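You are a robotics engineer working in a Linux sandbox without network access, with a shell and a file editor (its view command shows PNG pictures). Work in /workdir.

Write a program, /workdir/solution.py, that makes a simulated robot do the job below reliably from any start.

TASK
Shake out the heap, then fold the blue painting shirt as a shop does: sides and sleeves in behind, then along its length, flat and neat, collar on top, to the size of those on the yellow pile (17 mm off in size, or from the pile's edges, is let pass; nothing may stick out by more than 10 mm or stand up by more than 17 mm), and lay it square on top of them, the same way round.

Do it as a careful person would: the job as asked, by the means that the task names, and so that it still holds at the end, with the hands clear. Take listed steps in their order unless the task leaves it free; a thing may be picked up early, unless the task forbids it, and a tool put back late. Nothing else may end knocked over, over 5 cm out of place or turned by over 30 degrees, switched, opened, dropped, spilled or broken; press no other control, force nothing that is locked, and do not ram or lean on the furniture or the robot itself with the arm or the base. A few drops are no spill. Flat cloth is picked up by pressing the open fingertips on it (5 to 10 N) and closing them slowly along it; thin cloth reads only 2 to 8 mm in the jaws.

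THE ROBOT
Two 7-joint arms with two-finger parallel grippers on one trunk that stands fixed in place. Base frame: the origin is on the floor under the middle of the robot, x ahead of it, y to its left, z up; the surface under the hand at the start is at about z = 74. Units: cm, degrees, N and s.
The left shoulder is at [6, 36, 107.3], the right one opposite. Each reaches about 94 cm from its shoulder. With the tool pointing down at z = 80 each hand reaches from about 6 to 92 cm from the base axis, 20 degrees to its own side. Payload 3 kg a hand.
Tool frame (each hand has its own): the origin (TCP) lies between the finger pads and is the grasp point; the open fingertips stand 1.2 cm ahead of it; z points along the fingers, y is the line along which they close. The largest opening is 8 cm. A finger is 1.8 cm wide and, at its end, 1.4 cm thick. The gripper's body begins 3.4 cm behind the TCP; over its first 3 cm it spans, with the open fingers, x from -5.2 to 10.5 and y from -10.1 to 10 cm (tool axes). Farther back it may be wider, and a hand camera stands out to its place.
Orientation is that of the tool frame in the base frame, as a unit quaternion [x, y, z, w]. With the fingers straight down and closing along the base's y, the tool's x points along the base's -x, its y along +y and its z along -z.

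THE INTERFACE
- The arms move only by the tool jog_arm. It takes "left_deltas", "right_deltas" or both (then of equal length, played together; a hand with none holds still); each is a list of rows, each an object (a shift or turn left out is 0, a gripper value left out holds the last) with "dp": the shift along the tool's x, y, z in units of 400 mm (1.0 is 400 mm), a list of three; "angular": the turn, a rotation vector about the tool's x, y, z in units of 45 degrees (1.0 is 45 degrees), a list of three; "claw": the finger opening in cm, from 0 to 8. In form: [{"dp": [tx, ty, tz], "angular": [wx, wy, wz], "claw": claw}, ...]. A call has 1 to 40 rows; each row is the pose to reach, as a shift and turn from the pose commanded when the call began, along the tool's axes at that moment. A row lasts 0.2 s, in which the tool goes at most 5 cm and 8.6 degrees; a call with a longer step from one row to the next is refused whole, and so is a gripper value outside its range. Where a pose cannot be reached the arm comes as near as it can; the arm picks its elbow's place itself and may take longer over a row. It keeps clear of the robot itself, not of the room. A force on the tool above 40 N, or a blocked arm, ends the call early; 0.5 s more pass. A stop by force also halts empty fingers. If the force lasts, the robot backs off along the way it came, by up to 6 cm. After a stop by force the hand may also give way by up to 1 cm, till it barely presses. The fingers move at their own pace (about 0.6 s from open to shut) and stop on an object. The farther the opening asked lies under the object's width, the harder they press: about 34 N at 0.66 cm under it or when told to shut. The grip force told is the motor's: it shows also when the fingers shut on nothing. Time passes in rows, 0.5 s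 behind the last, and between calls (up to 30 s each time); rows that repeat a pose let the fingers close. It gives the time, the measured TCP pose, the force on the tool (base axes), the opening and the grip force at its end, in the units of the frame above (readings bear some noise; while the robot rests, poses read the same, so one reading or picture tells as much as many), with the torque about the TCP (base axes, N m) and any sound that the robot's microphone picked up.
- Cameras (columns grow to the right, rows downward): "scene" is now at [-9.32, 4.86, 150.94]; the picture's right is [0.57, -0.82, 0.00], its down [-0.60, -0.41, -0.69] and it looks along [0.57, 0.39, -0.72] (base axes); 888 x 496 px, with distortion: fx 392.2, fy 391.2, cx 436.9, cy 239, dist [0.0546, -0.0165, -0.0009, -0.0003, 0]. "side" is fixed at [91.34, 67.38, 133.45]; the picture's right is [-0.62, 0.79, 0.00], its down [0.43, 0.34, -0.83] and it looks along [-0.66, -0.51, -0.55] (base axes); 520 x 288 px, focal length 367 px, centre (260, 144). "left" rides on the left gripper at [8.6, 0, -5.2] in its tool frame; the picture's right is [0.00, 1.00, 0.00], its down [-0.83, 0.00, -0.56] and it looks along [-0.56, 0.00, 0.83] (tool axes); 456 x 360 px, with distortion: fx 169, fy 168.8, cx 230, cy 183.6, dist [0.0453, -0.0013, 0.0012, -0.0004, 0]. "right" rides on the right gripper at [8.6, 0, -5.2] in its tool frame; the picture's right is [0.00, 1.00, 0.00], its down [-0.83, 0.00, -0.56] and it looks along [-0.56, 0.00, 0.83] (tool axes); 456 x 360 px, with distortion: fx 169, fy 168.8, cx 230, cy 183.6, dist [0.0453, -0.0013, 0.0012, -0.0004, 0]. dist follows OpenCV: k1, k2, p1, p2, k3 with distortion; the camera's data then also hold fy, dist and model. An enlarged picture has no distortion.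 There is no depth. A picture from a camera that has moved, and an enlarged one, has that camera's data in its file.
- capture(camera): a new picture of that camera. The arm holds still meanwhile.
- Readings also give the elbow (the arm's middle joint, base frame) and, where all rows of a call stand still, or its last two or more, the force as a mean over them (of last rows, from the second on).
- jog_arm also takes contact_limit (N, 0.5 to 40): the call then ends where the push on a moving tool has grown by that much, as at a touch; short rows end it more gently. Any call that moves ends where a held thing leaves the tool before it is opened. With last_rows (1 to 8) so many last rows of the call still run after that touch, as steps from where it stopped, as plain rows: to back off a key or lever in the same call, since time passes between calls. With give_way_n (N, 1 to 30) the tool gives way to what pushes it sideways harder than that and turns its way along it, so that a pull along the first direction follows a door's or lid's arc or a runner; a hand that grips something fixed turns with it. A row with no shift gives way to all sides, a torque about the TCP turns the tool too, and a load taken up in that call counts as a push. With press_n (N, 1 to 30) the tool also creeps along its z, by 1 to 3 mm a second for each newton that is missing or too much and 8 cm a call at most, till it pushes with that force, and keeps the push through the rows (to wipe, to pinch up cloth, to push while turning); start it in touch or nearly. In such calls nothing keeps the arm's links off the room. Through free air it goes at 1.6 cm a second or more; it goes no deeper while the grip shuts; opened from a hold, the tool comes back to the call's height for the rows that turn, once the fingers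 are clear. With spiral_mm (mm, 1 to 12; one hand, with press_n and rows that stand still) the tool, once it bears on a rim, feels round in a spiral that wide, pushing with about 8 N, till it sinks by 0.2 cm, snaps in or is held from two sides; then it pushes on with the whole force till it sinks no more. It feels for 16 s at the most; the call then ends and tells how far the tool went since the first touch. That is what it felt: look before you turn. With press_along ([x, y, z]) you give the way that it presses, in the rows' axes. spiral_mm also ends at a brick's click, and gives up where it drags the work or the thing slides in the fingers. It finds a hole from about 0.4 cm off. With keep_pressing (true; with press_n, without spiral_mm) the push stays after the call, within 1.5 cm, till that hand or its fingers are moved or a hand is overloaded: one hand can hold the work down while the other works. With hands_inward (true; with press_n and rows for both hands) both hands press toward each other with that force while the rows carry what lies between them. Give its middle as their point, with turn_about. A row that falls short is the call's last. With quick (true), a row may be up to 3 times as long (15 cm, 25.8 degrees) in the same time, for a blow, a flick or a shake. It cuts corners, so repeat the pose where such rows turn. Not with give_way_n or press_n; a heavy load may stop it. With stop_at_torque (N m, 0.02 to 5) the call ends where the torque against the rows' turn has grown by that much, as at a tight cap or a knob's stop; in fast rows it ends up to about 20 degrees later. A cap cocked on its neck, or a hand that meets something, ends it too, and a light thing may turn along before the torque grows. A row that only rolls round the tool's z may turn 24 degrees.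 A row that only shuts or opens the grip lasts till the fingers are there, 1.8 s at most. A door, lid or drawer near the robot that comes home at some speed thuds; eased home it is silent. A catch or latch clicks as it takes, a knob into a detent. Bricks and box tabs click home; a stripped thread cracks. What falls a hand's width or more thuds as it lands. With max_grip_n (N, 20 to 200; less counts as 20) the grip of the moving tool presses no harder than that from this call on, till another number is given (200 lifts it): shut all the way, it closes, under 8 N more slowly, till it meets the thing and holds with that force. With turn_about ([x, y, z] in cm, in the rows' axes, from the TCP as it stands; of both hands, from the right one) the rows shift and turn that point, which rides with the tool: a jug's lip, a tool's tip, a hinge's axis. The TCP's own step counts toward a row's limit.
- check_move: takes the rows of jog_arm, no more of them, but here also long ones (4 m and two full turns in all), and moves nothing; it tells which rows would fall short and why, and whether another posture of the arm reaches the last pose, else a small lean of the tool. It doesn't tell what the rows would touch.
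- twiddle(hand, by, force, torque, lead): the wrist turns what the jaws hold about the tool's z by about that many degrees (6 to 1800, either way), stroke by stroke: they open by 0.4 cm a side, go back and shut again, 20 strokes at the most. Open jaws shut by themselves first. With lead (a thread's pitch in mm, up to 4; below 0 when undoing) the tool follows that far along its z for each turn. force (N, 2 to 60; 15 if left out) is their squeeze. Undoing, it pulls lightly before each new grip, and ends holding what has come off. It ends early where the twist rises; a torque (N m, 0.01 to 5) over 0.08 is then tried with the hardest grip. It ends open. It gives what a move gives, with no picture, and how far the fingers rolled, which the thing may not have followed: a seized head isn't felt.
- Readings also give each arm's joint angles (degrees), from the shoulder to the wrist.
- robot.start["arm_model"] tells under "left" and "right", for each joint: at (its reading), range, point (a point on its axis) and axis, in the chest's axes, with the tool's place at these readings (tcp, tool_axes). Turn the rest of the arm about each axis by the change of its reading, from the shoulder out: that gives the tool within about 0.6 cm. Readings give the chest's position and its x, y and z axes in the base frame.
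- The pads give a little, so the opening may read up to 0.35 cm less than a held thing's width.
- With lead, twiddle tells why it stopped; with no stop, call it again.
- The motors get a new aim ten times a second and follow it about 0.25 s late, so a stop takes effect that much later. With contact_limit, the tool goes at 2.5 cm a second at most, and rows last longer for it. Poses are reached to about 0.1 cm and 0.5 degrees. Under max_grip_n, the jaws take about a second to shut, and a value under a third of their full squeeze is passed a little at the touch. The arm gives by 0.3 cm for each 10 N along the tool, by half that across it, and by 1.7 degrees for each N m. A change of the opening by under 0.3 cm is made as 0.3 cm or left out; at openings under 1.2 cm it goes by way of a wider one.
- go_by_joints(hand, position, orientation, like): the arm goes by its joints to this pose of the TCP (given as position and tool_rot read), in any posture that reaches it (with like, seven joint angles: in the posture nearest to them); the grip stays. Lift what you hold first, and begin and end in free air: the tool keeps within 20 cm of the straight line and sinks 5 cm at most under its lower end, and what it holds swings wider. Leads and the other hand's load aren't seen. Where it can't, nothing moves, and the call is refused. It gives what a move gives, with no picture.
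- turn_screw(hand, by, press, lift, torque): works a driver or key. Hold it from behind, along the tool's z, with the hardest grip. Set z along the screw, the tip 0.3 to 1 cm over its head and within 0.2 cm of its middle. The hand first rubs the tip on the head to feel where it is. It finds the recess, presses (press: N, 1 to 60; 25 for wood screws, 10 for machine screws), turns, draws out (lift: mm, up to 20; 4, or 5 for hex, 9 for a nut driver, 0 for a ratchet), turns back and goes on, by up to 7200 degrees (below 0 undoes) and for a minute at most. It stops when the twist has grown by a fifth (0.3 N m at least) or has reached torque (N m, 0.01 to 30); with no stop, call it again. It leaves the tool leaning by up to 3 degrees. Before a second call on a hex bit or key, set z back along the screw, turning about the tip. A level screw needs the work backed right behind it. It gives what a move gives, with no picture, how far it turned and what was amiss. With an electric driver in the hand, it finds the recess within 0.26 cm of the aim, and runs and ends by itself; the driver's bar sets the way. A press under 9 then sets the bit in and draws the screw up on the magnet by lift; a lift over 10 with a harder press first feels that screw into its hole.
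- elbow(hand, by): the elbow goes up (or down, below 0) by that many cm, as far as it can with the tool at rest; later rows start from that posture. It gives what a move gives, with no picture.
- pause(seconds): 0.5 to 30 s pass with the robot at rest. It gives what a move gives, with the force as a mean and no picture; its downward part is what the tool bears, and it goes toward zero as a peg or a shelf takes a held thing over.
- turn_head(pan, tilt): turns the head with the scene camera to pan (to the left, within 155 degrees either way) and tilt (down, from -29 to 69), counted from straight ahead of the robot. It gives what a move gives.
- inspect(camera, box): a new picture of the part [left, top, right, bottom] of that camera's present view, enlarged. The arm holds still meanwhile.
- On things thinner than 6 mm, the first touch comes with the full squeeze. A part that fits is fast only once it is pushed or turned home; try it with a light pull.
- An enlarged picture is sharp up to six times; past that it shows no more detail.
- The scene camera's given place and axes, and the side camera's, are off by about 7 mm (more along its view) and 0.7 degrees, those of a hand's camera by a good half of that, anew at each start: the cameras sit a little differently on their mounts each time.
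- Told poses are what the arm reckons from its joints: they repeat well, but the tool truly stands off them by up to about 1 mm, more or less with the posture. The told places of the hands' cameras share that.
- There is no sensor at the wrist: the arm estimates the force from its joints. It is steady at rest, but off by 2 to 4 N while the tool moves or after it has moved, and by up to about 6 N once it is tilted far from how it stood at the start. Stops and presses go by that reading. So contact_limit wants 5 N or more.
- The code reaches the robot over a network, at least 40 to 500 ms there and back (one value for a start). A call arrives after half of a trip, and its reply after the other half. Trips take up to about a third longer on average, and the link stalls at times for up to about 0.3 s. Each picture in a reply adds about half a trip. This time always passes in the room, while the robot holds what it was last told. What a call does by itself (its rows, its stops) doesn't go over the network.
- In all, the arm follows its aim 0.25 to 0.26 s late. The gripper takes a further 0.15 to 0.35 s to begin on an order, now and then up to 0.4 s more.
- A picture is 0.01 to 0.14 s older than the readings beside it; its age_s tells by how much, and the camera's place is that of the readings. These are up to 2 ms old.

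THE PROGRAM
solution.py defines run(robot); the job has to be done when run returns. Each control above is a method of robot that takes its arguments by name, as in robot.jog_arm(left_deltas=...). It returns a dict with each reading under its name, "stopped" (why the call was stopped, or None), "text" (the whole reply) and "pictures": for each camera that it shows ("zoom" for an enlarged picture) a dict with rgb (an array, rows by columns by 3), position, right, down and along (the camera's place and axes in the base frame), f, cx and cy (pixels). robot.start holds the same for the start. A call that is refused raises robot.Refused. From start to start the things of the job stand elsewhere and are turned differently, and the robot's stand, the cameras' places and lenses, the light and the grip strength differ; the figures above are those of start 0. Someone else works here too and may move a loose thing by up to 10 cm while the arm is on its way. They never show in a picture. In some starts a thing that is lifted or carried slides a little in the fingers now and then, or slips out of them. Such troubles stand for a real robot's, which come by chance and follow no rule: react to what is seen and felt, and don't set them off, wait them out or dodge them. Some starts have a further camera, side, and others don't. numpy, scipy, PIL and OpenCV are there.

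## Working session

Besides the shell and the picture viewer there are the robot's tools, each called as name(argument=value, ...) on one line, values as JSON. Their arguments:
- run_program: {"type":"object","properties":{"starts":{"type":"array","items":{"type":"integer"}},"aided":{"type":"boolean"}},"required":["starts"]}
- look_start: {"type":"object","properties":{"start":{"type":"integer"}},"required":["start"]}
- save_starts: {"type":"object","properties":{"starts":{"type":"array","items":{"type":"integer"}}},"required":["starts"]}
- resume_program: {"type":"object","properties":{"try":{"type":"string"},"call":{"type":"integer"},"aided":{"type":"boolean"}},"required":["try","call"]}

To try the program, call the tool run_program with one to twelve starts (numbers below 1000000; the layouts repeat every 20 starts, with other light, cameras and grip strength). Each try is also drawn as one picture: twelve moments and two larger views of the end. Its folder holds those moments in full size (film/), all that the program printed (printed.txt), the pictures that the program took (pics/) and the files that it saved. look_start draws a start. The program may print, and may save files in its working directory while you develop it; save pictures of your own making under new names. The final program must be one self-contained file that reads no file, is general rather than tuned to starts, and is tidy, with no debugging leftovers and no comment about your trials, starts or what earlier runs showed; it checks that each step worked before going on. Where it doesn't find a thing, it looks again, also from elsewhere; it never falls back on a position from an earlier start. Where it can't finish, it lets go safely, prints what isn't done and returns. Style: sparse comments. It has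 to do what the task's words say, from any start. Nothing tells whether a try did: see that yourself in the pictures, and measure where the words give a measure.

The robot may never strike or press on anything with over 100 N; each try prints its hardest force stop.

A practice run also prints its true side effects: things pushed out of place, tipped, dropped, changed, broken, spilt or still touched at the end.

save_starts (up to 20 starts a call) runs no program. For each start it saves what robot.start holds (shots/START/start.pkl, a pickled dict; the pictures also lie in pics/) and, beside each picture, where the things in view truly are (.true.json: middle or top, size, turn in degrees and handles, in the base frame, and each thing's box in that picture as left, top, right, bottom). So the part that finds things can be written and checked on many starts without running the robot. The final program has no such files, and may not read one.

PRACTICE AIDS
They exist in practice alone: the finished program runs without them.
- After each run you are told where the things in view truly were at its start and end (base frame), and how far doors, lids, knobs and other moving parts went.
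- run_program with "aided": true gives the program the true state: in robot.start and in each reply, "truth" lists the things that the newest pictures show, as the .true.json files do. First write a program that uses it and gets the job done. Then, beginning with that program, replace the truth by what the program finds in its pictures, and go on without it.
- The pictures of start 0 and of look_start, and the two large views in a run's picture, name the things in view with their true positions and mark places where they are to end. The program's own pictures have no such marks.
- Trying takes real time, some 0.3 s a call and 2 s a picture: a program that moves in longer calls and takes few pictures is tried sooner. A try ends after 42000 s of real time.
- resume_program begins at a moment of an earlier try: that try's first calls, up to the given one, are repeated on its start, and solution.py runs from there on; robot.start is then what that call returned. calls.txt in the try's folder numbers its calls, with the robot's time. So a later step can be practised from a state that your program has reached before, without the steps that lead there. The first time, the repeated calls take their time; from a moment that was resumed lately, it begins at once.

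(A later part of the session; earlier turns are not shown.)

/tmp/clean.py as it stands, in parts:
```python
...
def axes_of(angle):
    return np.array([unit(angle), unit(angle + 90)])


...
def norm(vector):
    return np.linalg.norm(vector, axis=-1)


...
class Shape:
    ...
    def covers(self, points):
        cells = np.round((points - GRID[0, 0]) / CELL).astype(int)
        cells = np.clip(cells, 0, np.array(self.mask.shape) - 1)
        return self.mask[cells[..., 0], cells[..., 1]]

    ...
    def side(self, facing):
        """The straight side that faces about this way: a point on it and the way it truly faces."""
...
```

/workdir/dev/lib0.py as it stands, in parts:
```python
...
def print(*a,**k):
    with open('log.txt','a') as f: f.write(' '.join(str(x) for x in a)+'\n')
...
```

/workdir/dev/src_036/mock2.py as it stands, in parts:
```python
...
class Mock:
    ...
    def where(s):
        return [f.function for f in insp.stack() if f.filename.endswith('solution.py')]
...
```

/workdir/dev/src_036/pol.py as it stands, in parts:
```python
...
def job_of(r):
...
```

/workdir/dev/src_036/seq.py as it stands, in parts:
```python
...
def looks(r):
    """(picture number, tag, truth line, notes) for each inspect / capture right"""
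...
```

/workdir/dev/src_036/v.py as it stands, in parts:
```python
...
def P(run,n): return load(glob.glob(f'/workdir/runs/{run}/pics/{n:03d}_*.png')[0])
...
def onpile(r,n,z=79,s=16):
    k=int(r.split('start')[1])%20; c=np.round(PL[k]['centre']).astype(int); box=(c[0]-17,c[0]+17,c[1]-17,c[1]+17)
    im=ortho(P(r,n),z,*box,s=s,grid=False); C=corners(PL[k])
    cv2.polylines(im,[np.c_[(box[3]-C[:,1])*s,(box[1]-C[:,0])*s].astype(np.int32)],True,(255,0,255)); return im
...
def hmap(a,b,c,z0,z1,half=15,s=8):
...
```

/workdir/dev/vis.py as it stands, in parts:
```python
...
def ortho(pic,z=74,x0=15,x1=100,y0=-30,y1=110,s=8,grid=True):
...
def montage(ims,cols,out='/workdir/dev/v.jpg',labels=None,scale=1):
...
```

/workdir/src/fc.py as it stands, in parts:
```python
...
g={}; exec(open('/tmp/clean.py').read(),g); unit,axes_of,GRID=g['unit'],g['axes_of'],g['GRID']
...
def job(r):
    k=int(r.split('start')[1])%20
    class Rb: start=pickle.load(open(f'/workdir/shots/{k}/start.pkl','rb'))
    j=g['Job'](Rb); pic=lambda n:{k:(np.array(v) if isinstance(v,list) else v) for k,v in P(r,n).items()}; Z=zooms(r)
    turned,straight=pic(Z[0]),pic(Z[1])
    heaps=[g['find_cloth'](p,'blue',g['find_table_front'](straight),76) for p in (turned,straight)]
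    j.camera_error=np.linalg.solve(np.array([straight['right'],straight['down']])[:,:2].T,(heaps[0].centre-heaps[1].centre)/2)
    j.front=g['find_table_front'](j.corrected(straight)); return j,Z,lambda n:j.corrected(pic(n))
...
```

View /workdir/runs/036_start115/film.png

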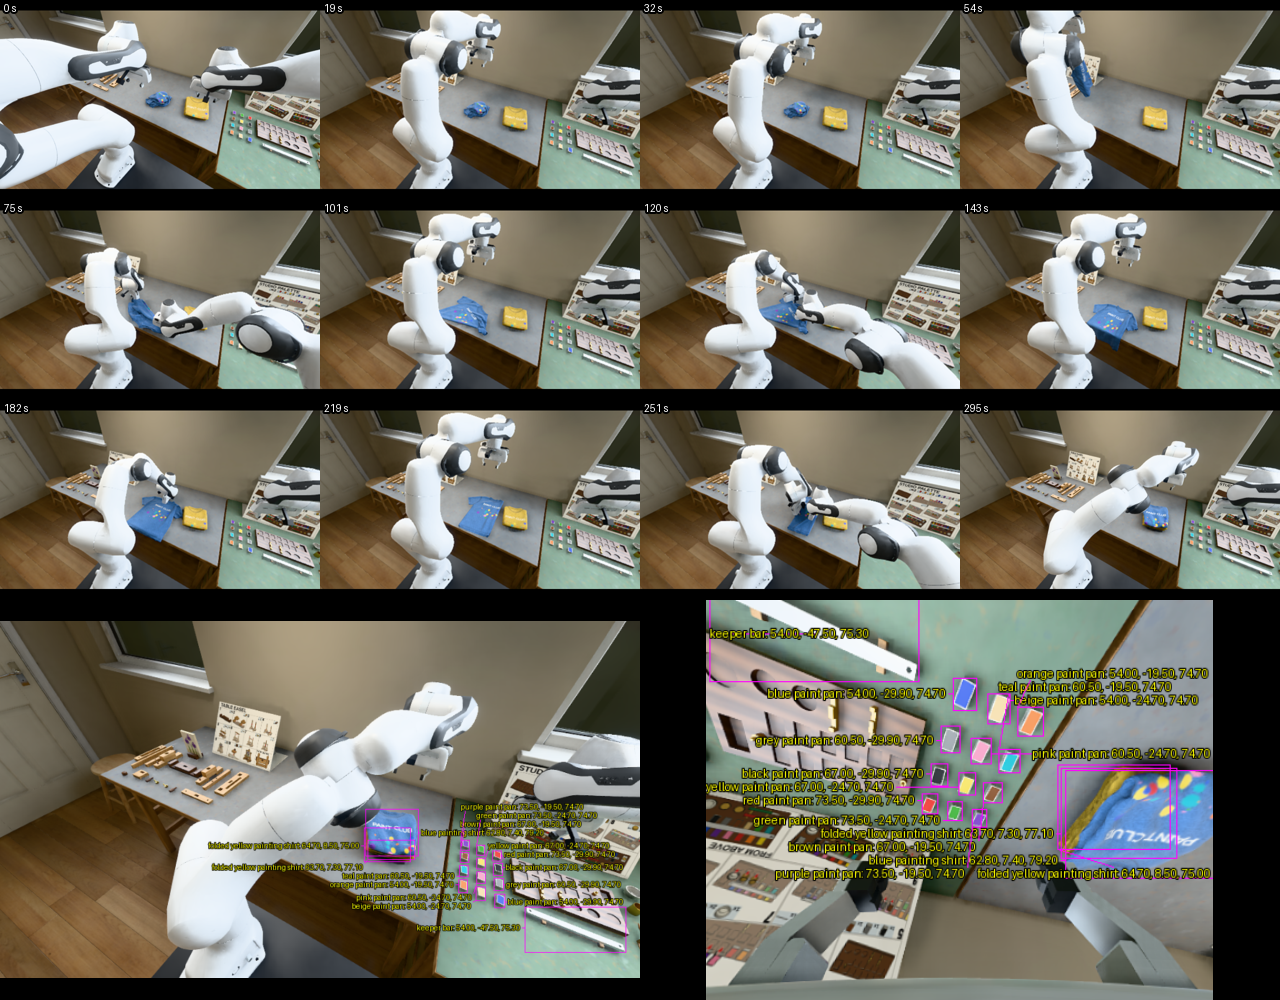

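```bash
cd /workdir/src; cat v.py seq.py pol.py | head -220; ls /workdir/runs/030_start20/pics | tail -8;  ls /workdir/runs/035_start63/pics | tail -8
```

```text
import sys; sys.path.insert(0,'/workdir/dev')
from vis import load,ortho,montage
import glob,cv2,numpy as np
def P(run,n): return load(glob.glob(f'/workdir/runs/{run}/pics/{n:03d}_*.png')[0])
def O(run,n,z=74.3,box=(28,92,8,68),s=8): return ortho(P(run,n),z,*box,s=s)
from piles import P as PL, corners
import os
def NS(r): return sorted(int(f[:3]) for f in os.listdir('/workdir/runs/'+r+'/pics') if f.endswith('png'))
def onpile(r,n,z=79,s=16):
    k=int(r.split('start')[1])%20; c=np.round(PL[k]['centre']).astype(int); box=(c[0]-17,c[0]+17,c[1]-17,c[1]+17)
    im=ortho(P(r,n),z,*box,s=s,grid=False); C=corners(PL[k])
    cv2.polylines(im,[np.c_[(box[3]-C[:,1])*s,(box[1]-C[:,0])*s].astype(np.int32)],True,(255,0,255)); return im
from vis import project
from scipy import ndimage as ndi
def hmap(a,b,c,z0,z1,half=15,s=8):
    box=(int(c[0]-half),int(c[0]+half),int(c[1]-half),int(c[1]+half)); zs=np.arange(z0,z1,.1); S=[]
    def hp(p,z):
        g=ortho(p,z,*box,s=s,grid=False).astype(np.float32).sum(2); g=np.log(g+10); return cv2.GaussianBlur(g,(0,0),.7)-cv2.GaussianBlur(g,(0,0),3)
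    for z in zs:
        A,B=hp(a,z),hp(b,z); G=lambda x:cv2.GaussianBlur(x,(0,0),4.5)
        S.append(G(A*B)/np.sqrt(G(A*A)*G(B*B)+1e-12))
    S=np.array(S); H=zs[S.argmax(0)]; q=S.max(0)
    im=ortho(a,np.median(H[q>.4]),*box,s=s,grid=False); blue=(im[...,2].astype(int)-im[...,0]>40)
    ok=ndi.binary_erosion(blue,iterations=5)&(q>.3); H=ndi.median_filter(H,5)
    col=cv2.applyColorMap(np.clip((H-z0)/(z1-z0)*255,0,255).astype(np.uint8),cv2.COLORMAP_TURBO)[...,::-1].copy(); col[~ok]=im[~ok]//2
    col=cv2.resize(col,None,fx=2,fy=2)
    for i in range(16,H.shape[0],24):
        for j in range(16,H.shape[1],24):
            if ok[i,j]: cv2.putText(col,'%.1f'%(H[i,j]-z0),(2*j-12,2*i+4),0,.4,(0,0,0))
    return col,H[ok]
import sys,re,ast
from v import *
def looks(r):
    """(picture number, tag, truth line, notes) for each inspect / capture right"""
    L=open(f'/workdir/runs/{r}/printed.txt').read().split('\n'); files=sorted(f for f in os.listdir(f'/workdir/runs/{r}/pics') if f.endswith('png'))
    ev=[(i,l) for i,l in enumerate(L) if re.match(r'  #\d+ (inspect|capture|snap)',l)]
    files=files[len(files)-len(ev):]; out=[]; 
    for (i,l),f in zip(ev,files):
        t=[x for x in L[:i] if x.startswith('#')]; t=t[-1].split()[1] if t else ''
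        out.append((int(f[:3]),l.split(None,1)[1],L[i+1] if 'truth' in L[i+1] else '',t,l.split()[0]))
    return out
def draw(r,e,box=(28,88,12,80),s=5):
    im=O(r,e[0],box=box,s=s)
    m=re.search(r'own_corners=(\S+) neck=(\S+)',e[2])
    if m:
        for p,c,n in zip(ast.literal_eval(m[1])+[ast.literal_eval(m[2])],[(255,0,0)]*2+[(255,255,0)]*2+[(0,255,0)],'HHSSN'):
            cv2.putText(im,n,(int((box[3]-p[1])*s)-4,int((box[1]-p[0])*s)+4),0,.45,c,2)
    return im
if __name__=='__main__':
    ims=[];lab=[]
    for r in sys.argv[2:]:
        for e in looks(r):
            if re.search(sys.argv[1],e[1]): ims.append(draw(r,e)); lab.append(f'{r[-7:]} p{e[0]} {e[4]} {e[3]} {e[1].split("/")[-1][:8]}')
    montage(ims,6,labels=lab)
"""What the policy would do on saved looks: python3 pol.py run[:p,p..] ..."""
from seq import *
import pickle
g={}; exec(open('/tmp/clean.py').read(),g)
def job_of(r):
    k=int(r.split('start')[1])%20
    class Rb: start=pickle.load(open(f'/workdir/shots/{k}/start.pkl','rb'))
    j=g['Job'](Rb); E=looks(r); pic=lambda n:{k:(np.array(v) if isinstance(v,list) else v) for k,v in P(r,n).items()}
    s=[e for e in E if e[1].endswith('survey/look')]
    turned,straight=pic(s[0][0]),pic(s[1][0])
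    heaps=[g['find_cloth'](p,'blue',g['find_table_front'](straight),76) for p in (turned,straight)]
    err=(heaps[0].centre-heaps[1].centre)/2
    j.camera_error=np.linalg.solve(np.array([straight['right'],straight['down']])[:,:2].T,err)
    j.front=g['find_table_front'](j.corrected(straight))
    e=[e for e in E if 'see_pile/look' in e[1]][0]
    j.pile=g['Pile'](g['find_cloth'](j.corrected(pic(e[0])),'yellow',j.front,76.2),78.2)
    return j,E,lambda n:j.corrected(pic(n))
if __name__=='__main__':
    ims=[];lab=[]
    for a in sys.argv[1:]:
        r,*ps=a.split(':'); j,E,pic=job_of(r); last=None
        L=open(f'/workdir/runs/{r}/printed.txt').read().split('\n')
        for e in E:
            if not re.search('inspect.*see_shirt',e[1]) or re.search('fold|measure',e[1]): continue
            if ps and str(e[0]) not in ps[0].split(','): continue
            i=[n for n,l in enumerate(L) if l.startswith('  '+e[4]+' ')][0]
            prev=[l for l in L[:i] if 'release' in l]; laid=None
            if prev and re.search('spread|diagonal',prev[-1]):
                m=re.findall(r'[lr] (\[\S+\]) w',prev[-1]); l,rr=[np.array(ast.literal_eval(x))[:2] for x in m]; laid=(rr,l,1)
            sh=g['find_cloth'](pic(e[0]),'blue',j.front); c=g['find_collar'](sh,7); pl=j.shoulder_plans(c,4.3)
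            tips=list(c.holds(4.3)[:2]) if pl else j.next_tips(sh,c,laid)
            im=draw(r,e); f=lambda p:(int((80-p[1])*5),int((88-p[0])*5))
            for p,n in zip(tips,'RL' if len(tips)==2 else 'L'):
                cv2.circle(im,f(p),6,(255,0,255),2); cv2.putText(im,n,(f(p)[0]+7,f(p)[1]),0,.5,(255,0,255),2)
            if c: cv2.arrowedLine(im,f(c.middle),f(c.middle+5*g['unit'](c.facing)),(0,255,255) if c.face_up else (0,0,0),2)
            ims.append(im); lab.append(f"{r[-7:]} p{e[0]} {'SH' if pl else len(tips)} laid={bool(laid)} {c and round(c.misfit,1)}")
    montage(ims,6,labels=lab)
132_zoom.json
132_zoom.png
134_zoom.json
134_zoom.png
137_zoom.json
137_zoom.png
139_zoom.json
139_zoom.pngls: cannot access '/workdir/runs/030_start20/pics': No such file or directory
```

```bash
cd /workdir; for r in runs/*; do [ -e $r/pics ] && echo -n "$r "; done; echo; du -sh keep; ls keep/031_start21 keep/031_start21/* | head; cat dev/vis.py; cat dev/piles.py
```

```text
runs/031_start21 runs/031_start26 runs/031_start33 runs/031_start57 runs/032_start27 runs/032_start40 runs/032_start48 runs/032_start77 runs/033_start41 runs/033_start58 runs/033_start60 runs/033_start68 runs/034_start61 runs/034_start80 runs/034_start88 runs/034_start97 runs/035_start63 runs/035_start65 runs/035_start73 runs/035_start78 runs/036_start104 runs/036_start105 runs/036_start106 runs/036_start107 runs/036_start108 runs/036_start109 runs/036_start110 runs/036_start111 runs/036_start112 runs/036_start113 runs/036_start114 runs/036_start115 
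216M	keep
keep/031_start21:
kept

keep/031_start21/kept:
000_left.json
000_left.png
000_right.json
000_right.png
000_scene.json
000_scene.png
import numpy as np, cv2, pickle, json
from PIL import Image
def project(pic, P):
    d = np.asarray(P,float)-np.asarray(pic['position'])
    z = d@np.asarray(pic['along']); zz=np.maximum(z,1e-3)
    x = d@np.asarray(pic['right'])/zz; y = d@np.asarray(pic['down'])/zz
    if 'dist' in pic:
        k1,k2,p1,p2,k3 = pic['dist']; r2=np.minimum(x*x+y*y,6)
        g=1+k1*r2+k2*r2**2+k3*r2**3
        x,y = x*g+2*p1*x*y+p2*(r2+2*x*x), y*g+p1*(r2+2*y*y)+2*p2*x*y
    u=pic['f']*x+pic['cx']; v=pic.get('fy',pic['f'])*y+pic['cy']
    return np.stack([np.where(z>0,u,-9),np.where(z>0,v,-9)],-1)
def ortho(pic,z=74,x0=15,x1=100,y0=-30,y1=110,s=8,grid=True):
    X,Y=np.meshgrid(x1-np.arange((x1-x0)*s)/s,y1-np.arange((y1-y0)*s)/s,indexing='ij')
    uv=project(pic,np.stack([X,Y,np.full_like(X,z)],-1)).astype(np.float32)
    im=cv2.remap(np.ascontiguousarray(pic['rgb']),uv[...,0],uv[...,1],cv2.INTER_CUBIC)
    if grid:
        for x in range(-(-x0//10)*10,x1,10):
            for y in range(-(-y0//10)*10,y1,10):
                cv2.drawMarker(im,(int((y1-y)*s),int((x1-x)*s)),(255,0,0),cv2.MARKER_CROSS,7,1)
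            cv2.putText(im,str(x),(2,int((x1-x)*s)+4),0,.4,(255,0,0))
        for y in range(-(-y0//10)*10,y1,10): cv2.putText(im,str(y),(int((y1-y)*s)-8,12),0,.4,(255,0,0))
    return im
def load(path):
    if path.endswith('.pkl'): return pickle.load(open(path,'rb'))['pic']
    p=json.load(open(path[:-4]+'.json')); p['rgb']=np.array(Image.open(path).convert('RGB')); return p
def montage(ims,cols,out='/workdir/dev/v.jpg',labels=None,scale=1):
    ims=[cv2.resize(np.ascontiguousarray(i),None,fx=scale,fy=scale,interpolation=cv2.INTER_AREA) if scale!=1 else np.ascontiguousarray(i).copy() for i in ims]
    w=max(i.shape[1] for i in ims);h=max(i.shape[0] for i in ims)
    M=np.zeros((h*((len(ims)+cols-1)//cols),w*cols,3),np.uint8)
    for k,i in enumerate(ims):
        if labels: cv2.putText(i,str(labels[k]),(4,i.shape[0]-6),0,.5,(0,0,0),3);cv2.putText(i,str(labels[k]),(4,i.shape[0]-6),0,.5,(255,255,0),1)
        M[k//cols*h:k//cols*h+i.shape[0],k%cols*w:k%cols*w+i.shape[1]]=i
    Image.fromarray(M).save(out,quality=88)
import json,glob,numpy as np,cv2
from PIL import Image
P={}
for k in range(20):
    best={}
    for f in glob.glob(f'/workdir/shots/{k}/pics/*.true.json'):
        T=json.load(open(f)); T=T if isinstance(T,list) else T.get('things',T)
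        for t in T:
            if 'yellow painting' in t['name']: best[round(t['centre'][2])]=t
    P[k]=best[max(best)]
def corners(t,grow=0):
    a=np.radians(t['yaw']); u=np.array([np.cos(a),np.sin(a)]); v=np.array([-u[1],u[0]]); c=np.array(t['centre'][:2])
    return np.array([c+u*i*(t['size'][0]/2+grow)+v*j*(t['size'][1]/2+grow) for i,j in ((1,1),(1,-1),(-1,-1),(-1,1))])
if __name__=='__main__':
    s=8; im=np.full((90*s,120*s,3),255,np.uint8)
    f=lambda p:np.c_[(90-np.array(p)[...,1].ravel())*s,(110-np.array(p)[...,0].ravel())*s].astype(np.int32)
    for x in range(30,110,10): cv2.line(im,tuple(f([x,90])[0]),tuple(f([x,-30])[0]),(220,220,220)); cv2.putText(im,str(x),tuple(f([x,89])[0]),0,.4,(0,0,0))
    for y in range(-20,90,10): cv2.line(im,tuple(f([20,y])[0]),tuple(f([110,y])[0]),(220,220,220)); cv2.putText(im,str(y),tuple(f([107,y])[0]),0,.4,(0,0,0))
    cv2.line(im,tuple(f([34,90])[0]),tuple(f([34,-30])[0]),(0,0,0))
    for r in (80,86,92): cv2.circle(im,tuple(f([6,-36])[0]),r*s,(0,150,0))
    for k,t in P.items():
        print(k,t['centre'],t['size'],t['yaw']+90); C=corners(t); cv2.polylines(im,[f(C)],True,(200,120,0)); cv2.putText(im,str(k),tuple(f(C[np.argmax(C[:,1])])[0]),0,.4,(255,0,0))
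    Image.fromarray(im).save('v.jpg')
```

```bash
cd /workdir/src; cat > t27.py <<'EOF'
from seq import *
ims=[];lab=[]
for r in sys.argv[1:]:
    E=looks(r); st=[e for e in E if 'stereo' in e[1]]; k=int(r.split('start')[1])%20
    for a,b in zip(st[::2],st[1::2]):
        im,H=hmap(P(r,a[0]),P(r,b[0]),PL[k]['centre'],78,83); t=re.findall(r'top_z=(\S+)',b[2])
        ims.append(onpile(r,a[0],z=80,s=12)); lab.append(r); ims.append(cv2.resize(im,(408,408))); lab.append('med %.1f p99 %.1f true %s'%(np.median(H),np.percentile(H,99),t)); print(r,lab[-1])
montage(ims,4,labels=lab)
EOF
python3 t27.py 031_start21 031_start26 031_start33 032_start27 033_start58 033_start60 034_start61 034_start80 034_start88 034_start97 035_start63 035_start65 035_start73 035_start78
```

```text
031_start21 med 79.7 p99 82.6 true ['80.7']
031_start26 med 80.2 p99 81.4 true ['81.7']
031_start33 med 79.9 p99 80.8 true ['81.1']
032_start27 med 79.5 p99 82.8 true ['81.0']
032_start27 med 79.9 p99 82.8 true ['81.4']
033_start58 med 79.9 p99 81.2 true []
033_start60 med 80.3 p99 82.1 true []
034_start61 med 80.0 p99 82.8 true []
034_start80 med 80.6 p99 82.8 true []
034_start88 med 80.2 p99 82.9 true []
034_start97 med 80.2 p99 82.9 true []
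035_start63 med 79.6 p99 80.5 true []
035_start65 med 79.6 p99 80.5 true []
035_start73 med 79.1 p99 80.1 true []
035_start78 med 80.1 p99 82.9 true []
```

View /workdir/dev/v.jpg

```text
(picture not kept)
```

```bash
cd /workdir/src; cat > t28.py <<'EOF'
from fc import *
rows=[];srows=[];ims=[];lab=[]
for r in sys.argv[1:]:
    j,Z,pic=job(r)
    p=g['Pile'](g['find_cloth'](pic(Z[-4]),'yellow',j.front,76.05),78.05); k=22.9/p.length; ax=axes_of(p.facing)
    sh=g['find_cloth'](pic(Z[-3]),'blue',j.front); way=(sh.side(-90)[1]+sh.side(90)[1])/2; loc=sh.outline@axes_of(way).T; loc[:,0]-=loc[:,0].max()
    W=lambda loc,a:np.ptp(loc[np.abs(loc[:,0]-a)<.7,1])
    s=[W(loc,a) for a in(-5,-9,-14,-22,-30,-35,-39)]; srows.append(s)
    out=[]
    for n in Z[-2:]:
        f=g['find_cloth'](pic(n),'blue',j.front,79.55); fl=(f.outline-p.centre)@ax.T*k
        out.append([[fl[np.abs(fl[:,0]-a)<.7,1].max()-9.45 for a in (7,3.5,0,-4,-8)],[-fl[np.abs(fl[:,0]-a)<.7,1].min()-9.45 for a in (7,3.5,0,-4,-8)]])
    rows.append(out); o=np.array(out[1])
    print(r[-3:],'pile %.1f'%p.width,'turn %5.1f'%(p.facing-way),'strip',*['%.1f'%x for x in s],'L %.1f'%np.ptp(loc[:,0]),'| left',*['%4.1f'%x for x in o[0]],'| right',*['%4.1f'%x for x in o[1]],'| width',*['%4.1f'%x for x in o.sum(0)])
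    ims.append(ortho(pic(Z[-3]),74.3,32,84,12,50,s=7)); lab.append(r)
rows=np.array(rows); np.set_printoptions(precision=2,suppress=True)
print('strip mean',np.mean(srows,0),'sd',np.std(srows,0))
for i in (0,1): print('mean',rows[:,i].mean(0),'sd',rows[:,i].std(0),'width',rows[:,i].sum(1).mean(0),rows[:,i].sum(1).std(0))
montage(ims,6,labels=lab)
EOF
python3 t28.py $(cd ../runs; ls -d 036*)
```

```text
104 pile 19.1 turn   2.1 strip 17.2 17.2 17.0 17.3 17.6 17.4 17.8 L 45.0 | left  0.1 -0.0 -0.4 -0.8 -0.9 | right  0.5  0.3  0.2 -0.5 -0.6 | width  0.6  0.3 -0.2 -1.3 -1.4
105 pile 19.0 turn   3.9 strip 17.0 16.6 16.2 16.2 17.0 17.4 17.8 L 44.3 | left  0.5 -0.1 -0.4 -1.1 -1.5 | right  0.9  0.7  0.4 -0.3 -0.8 | width  1.4  0.6 -0.0 -1.4 -2.3
106 pile 19.1 turn -11.1 strip 17.8 17.1 16.6 16.8 17.2 17.2 17.4 L 45.3 | left -0.6 -0.6 -0.9 -1.0 -1.1 | right  0.2  0.1  0.0 -0.8 -0.9 | width -0.5 -0.4 -0.8 -1.7 -2.0
107 pile 19.7 turn   4.6 strip 17.8 17.6 17.0 17.2 17.4 17.2 17.0 L 45.6 | left -0.5 -0.3 -0.7 -1.1 -1.2 | right  0.4  0.3 -0.1 -0.3 -0.6 | width -0.2  0.0 -0.8 -1.4 -1.8
108 pile 19.0 turn -17.7 strip 16.6 16.6 16.4 17.2 16.8 17.0 17.1 L 44.5 | left -0.4 -0.3 -0.7 -0.7 -0.7 | right  0.3  0.1 -0.1 -0.6 -0.7 | width -0.1 -0.2 -0.8 -1.3 -1.4
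109 pile 18.9 turn -15.4 strip 17.0 16.8 16.4 16.5 16.6 16.8 17.2 L 44.5 | left -0.1 -0.4 -0.8 -1.1 -1.2 | right  0.6  0.4  0.0 -0.5 -0.7 | width  0.5  0.0 -0.7 -1.6 -1.9
110 pile 19.2 turn   5.2 strip 17.4 17.2 16.8 17.0 17.0 16.8 17.5 L 44.8 | left  0.4  0.7  0.6  0.1 -0.4 | right  0.0 -0.1 -0.2 -0.3 -0.9 | width  0.4  0.6  0.4 -0.3 -1.3
111 pile 19.3 turn   3.4 strip 17.5 17.0 16.8 17.0 17.2 17.4 18.2 L 44.8 | left  0.5  0.0 -0.3 -0.7 -0.6 | right -0.1 -0.0 -0.4 -0.8 -0.9 | width  0.4  0.0 -0.8 -1.6 -1.5
112 pile 18.6 turn  -5.9 strip 17.6 16.9 16.3 16.4 16.2 16.4 17.0 L 44.3 | left -0.1 -0.2 -0.6 -1.0 -1.3 | right  0.9  1.0  0.5 -0.2 -0.8 | width  0.8  0.9 -0.1 -1.2 -2.1
113 pile 19.3 turn -28.0 strip 17.6 17.2 16.9 17.0 17.2 17.3 17.8 L 45.0 | left  0.2  0.3  0.7 -0.5 -1.4 | right  0.1  0.1 -0.1 -0.3 -0.6 | width  0.3  0.4  0.6 -0.8 -1.9
114 pile 19.0 turn  -1.0 strip 16.8 16.6 16.0 15.8 16.2 16.2 16.4 L 44.2 | left -0.7 -0.7 -0.7 -0.9 -1.0 | right  1.3  1.5  0.9 -0.1 -1.2 | width  0.7  0.8  0.3 -1.1 -2.3
115 pile 19.4 turn   9.7 strip 17.8 18.1 17.8 17.3 17.1 17.1 17.1 L 45.0 | left  0.5  1.3  0.8 -0.0 -0.9 | right  0.3  0.3  0.4 -0.2 -0.8 | width  0.8  1.7  1.3 -0.2 -1.7
strip mean [17.34 17.07 16.69 16.8  16.96 17.03 17.36] sd [0.39 0.42 0.45 0.46 0.41 0.38 0.47]
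mean [[-0.2  -0.19 -0.51 -1.02 -1.29]
 [ 0.71  0.65  0.22 -0.26 -0.69]] sd [[0.55 0.71 0.61 0.24 0.21]
 [0.4  0.41 0.31 0.15 0.28]] width [ 0.52  0.45 -0.29 -1.28 -1.98] [0.58 0.7  0.62 0.3  0.31]
mean [[-0.02 -0.02 -0.28 -0.74 -1.02]
 [ 0.45  0.39  0.13 -0.41 -0.79]] sd [[0.44 0.53 0.59 0.39 0.31]
 [0.41 0.43 0.35 0.22 0.18]] width [ 0.43  0.37 -0.15 -1.16 -1.81] [0.47 0.55 0.65 0.47 0.32]
```

View /workdir/dev/v.jpg

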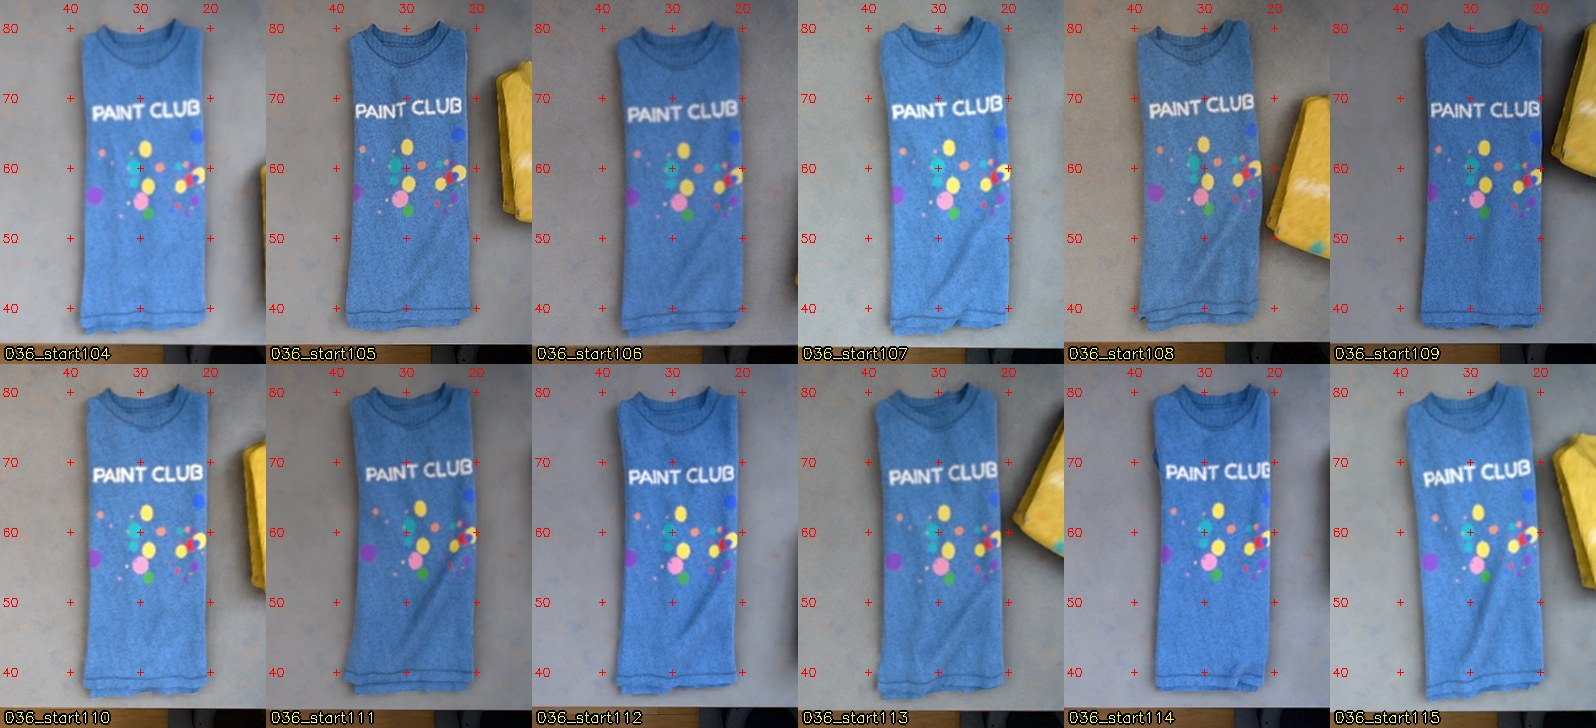

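```bash
cd /workdir/src; cat ed.py; cat > t29.py <<'EOF'
from pol import *
import time
from_above,axes_of,GRID=g['from_above'],g['axes_of'],g['GRID']
def relief(pictures, grid, levels,s1=3,s2=5):
    matches = []
    for level in levels:
        lights = [from_above(picture, level, grid)[0].mean(-1) for picture in pictures]
        a, b = (light - ndi.gaussian_filter(light, s1) for light in lights)
        ab, aa, bb = (ndi.gaussian_filter(p, s2) for p in (a * b, a * a, b * b))
        matches.append(ab / np.sqrt(aa * bb + 1e-12))
    return levels[np.argmax(matches, 0)], np.max(matches, 0)
ims=[];lab=[]
for r in sys.argv[1:]:
    j,E,pic=job_of(r); st=[e for e in E if 'stereo' in e[1]]
    for a,b in zip(st[::2],st[1::2]):
        res=[e for e in E if '_result' in e[1] and e[0]<a[0]][-1]
        ep=[e for e in E if 'see_pile/look' in e[1] and e[0]<res[0]][-1]; p=g['Pile'](g['find_cloth'](pic(ep[0]),'yellow',j.front,76.05),78.05)
        shirt=g['find_cloth'](pic(res[0]),'blue',j.front,79.55)
        local=np.stack(np.meshgrid(np.arange(14,-14,-.125),np.arange(12,-12,-.125),indexing='ij'),-1); grid=p.centre+local@axes_of(p.facing)
        for other in (a,b):
            t0=time.process_time(); H,q=relief([pic(res[0]),pic(other[0])],grid,78.05+np.arange(-.5,6,.1)); dt=time.process_time()-t0
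            seen=from_above(pic(other[0]),80,grid)[1]
            inner=ndi.binary_erosion(shirt.covers(grid)&seen,iterations=9); ok=inner&(q>.5)
            col=cv2.applyColorMap(np.clip((H-78)/5*255,0,255).astype(np.uint8),cv2.COLORMAP_TURBO)[...,::-1].copy(); col[~ok]//=4
            Hm=ndi.median_filter(np.where(ok,H,0),9)
            s='%.1f max %.1f ok %.2f'%(np.median(H[ok]),Hm.max(),ok.sum()/inner.sum())
            print(r,s,'q %.2f'%np.median(q[inner]),re.findall(r'top_z=(\S+)',b[2]),'base %.1f'%np.linalg.norm(pic(res[0])['position']-pic(other[0])['position']),pic(res[0])['rgb'].shape,pic(other[0])['rgb'].shape,'f %.0f %.0f'%(pic(res[0])['f'],pic(other[0])['f']),'%.1fs'%dt)
            ims.append(col); lab.append(s)
montage(ims,8,labels=lab)
EOF
python3 t29.py 031_start21 031_start26 031_start33 032_start27 033_start58 033_start60 034_start61 034_start80 034_start88 034_start97 035_start63 035_start65 035_start73 035_start78
```

```text
def sub(f,a,b):
    s=open(f).read(); assert s.count(a)==1,(f,a,s.count(a)); open(f,'w').write(s.replace(a,b))
def between(f,a,b,new):
    s=open(f).read(); i=s.index(a); j=s.index(b,i) if b else len(s); open(f,'w').write(s[:i]+new+s[j:])
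031_start21 79.8 max 80.3 ok 1.00 q 0.91 ['80.7'] base 3.4 (360, 456, 3) (360, 456, 3) f 280 367 2.2s
031_start21 79.5 max 80.0 ok 1.00 q 0.92 ['80.7'] base 6.5 (360, 456, 3) (360, 456, 3) f 280 367 1.9s
031_start26 80.2 max 81.3 ok 1.00 q 0.90 ['81.7'] base 5.9 (360, 456, 3) (360, 456, 3) f 280 367 2.3s
031_start26 80.0 max 81.0 ok 1.00 q 0.88 ['81.7'] base 6.2 (360, 456, 3) (360, 456, 3) f 280 367 1.9s
031_start33 80.5 max 81.2 ok 1.00 q 0.94 ['81.1'] base 3.7 (360, 456, 3) (360, 456, 3) f 280 367 1.9s
031_start33 80.2 max 81.0 ok 1.00 q 0.91 ['81.1'] base 5.9 (360, 456, 3) (360, 456, 3) f 280 367 1.8s
032_start27 79.6 max 80.1 ok 1.00 q 0.93 ['81.0'] base 3.4 (360, 456, 3) (360, 456, 3) f 280 367 1.8s
032_start27 79.2 max 79.6 ok 1.00 q 0.94 ['81.0'] base 5.8 (360, 456, 3) (360, 456, 3) f 280 367 1.8s
032_start27 79.8 max 81.0 ok 1.00 q 0.80 ['81.4'] base 3.3 (360, 456, 3) (360, 456, 3) f 280 367 2.0s
032_start27 79.5 max 80.3 ok 1.00 q 0.93 ['81.4'] base 5.6 (360, 456, 3) (360, 456, 3) f 280 367 1.8s
033_start58 80.0 max 81.0 ok 1.00 q 0.92 [] base 6.2 (360, 456, 3) (360, 456, 3) f 280 367 1.8s
033_start58 80.1 max 81.3 ok 1.00 q 0.93 [] base 6.0 (360, 456, 3) (360, 456, 3) f 280 367 1.8s
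033_start60 80.6 max 81.6 ok 0.99 q 0.88 [] base 6.0 (360, 456, 3) (360, 456, 3) f 280 367 2.1s
033_start60 80.3 max 81.5 ok 0.99 q 0.84 [] base 5.9 (360, 456, 3) (360, 456, 3) f 280 367 2.0s
034_start61 80.1 max 80.8 ok 1.00 q 0.96 [] base 3.3 (360, 456, 3) (360, 456, 3) f 280 367 2.2s
034_start61 80.0 max 80.6 ok 1.00 q 0.95 [] base 5.7 (360, 456, 3) (360, 456, 3) f 280 367 2.0s
034_start80 80.8 max 81.3 ok 1.00 q 0.86 [] base 6.0 (360, 456, 3) (360, 456, 3) f 280 367 2.2s
034_start80 80.5 max 81.1 ok 1.00 q 0.89 [] base 6.2 (360, 456, 3) (360, 456, 3) f 280 367 2.0s
034_start88 80.3 max 81.3 ok 1.00 q 0.90 [] base 6.3 (360, 456, 3) (360, 456, 3) f 280 367 2.2s
034_start88 80.2 max 81.2 ok 1.00 q 0.91 [] base 6.2 (360, 456, 3) (360, 456, 3) f 280 367 2.2s
034_start97 80.2 max 81.1 ok 1.00 q 0.81 [] base 6.1 (360, 456, 3) (360, 456, 3) f 280 367 2.0s
034_start97 80.3 max 81.1 ok 1.00 q 0.91 [] base 6.1 (360, 456, 3) (360, 456, 3) f 280 367 2.1s
035_start63 79.6 max 80.6 ok 1.00 q 0.89 [] base 5.2 (360, 456, 3) (360, 456, 3) f 280 367 2.1s
035_start63 79.6 max 80.5 ok 1.00 q 0.82 [] base 6.0 (360, 456, 3) (360, 456, 3) f 280 367 2.0s
035_start65 79.8 max 80.6 ok 1.00 q 0.88 [] base 5.3 (360, 456, 3) (360, 456, 3) f 280 367 2.0s
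035_start65 79.8 max 80.6 ok 1.00 q 0.93 [] base 5.9 (360, 456, 3) (360, 456, 3) f 280 367 1.7s
035_start73 79.0 max 80.0 ok 1.00 q 0.90 [] base 3.7 (360, 456, 3) (360, 456, 3) f 280 367 1.9s
035_start73 79.0 max 80.0 ok 0.98 q 0.76 [] base 6.0 (360, 456, 3) (360, 456, 3) f 280 367 2.2s
035_start78 80.3 max 81.3 ok 1.00 q 0.94 [] base 6.0 (360, 456, 3) (360, 456, 3) f 280 367 1.9s
035_start78 80.5 max 81.5 ok 1.00 q 0.94 [] base 6.2 (360, 456, 3) (360, 456, 3) f 280 367 2.0s
```

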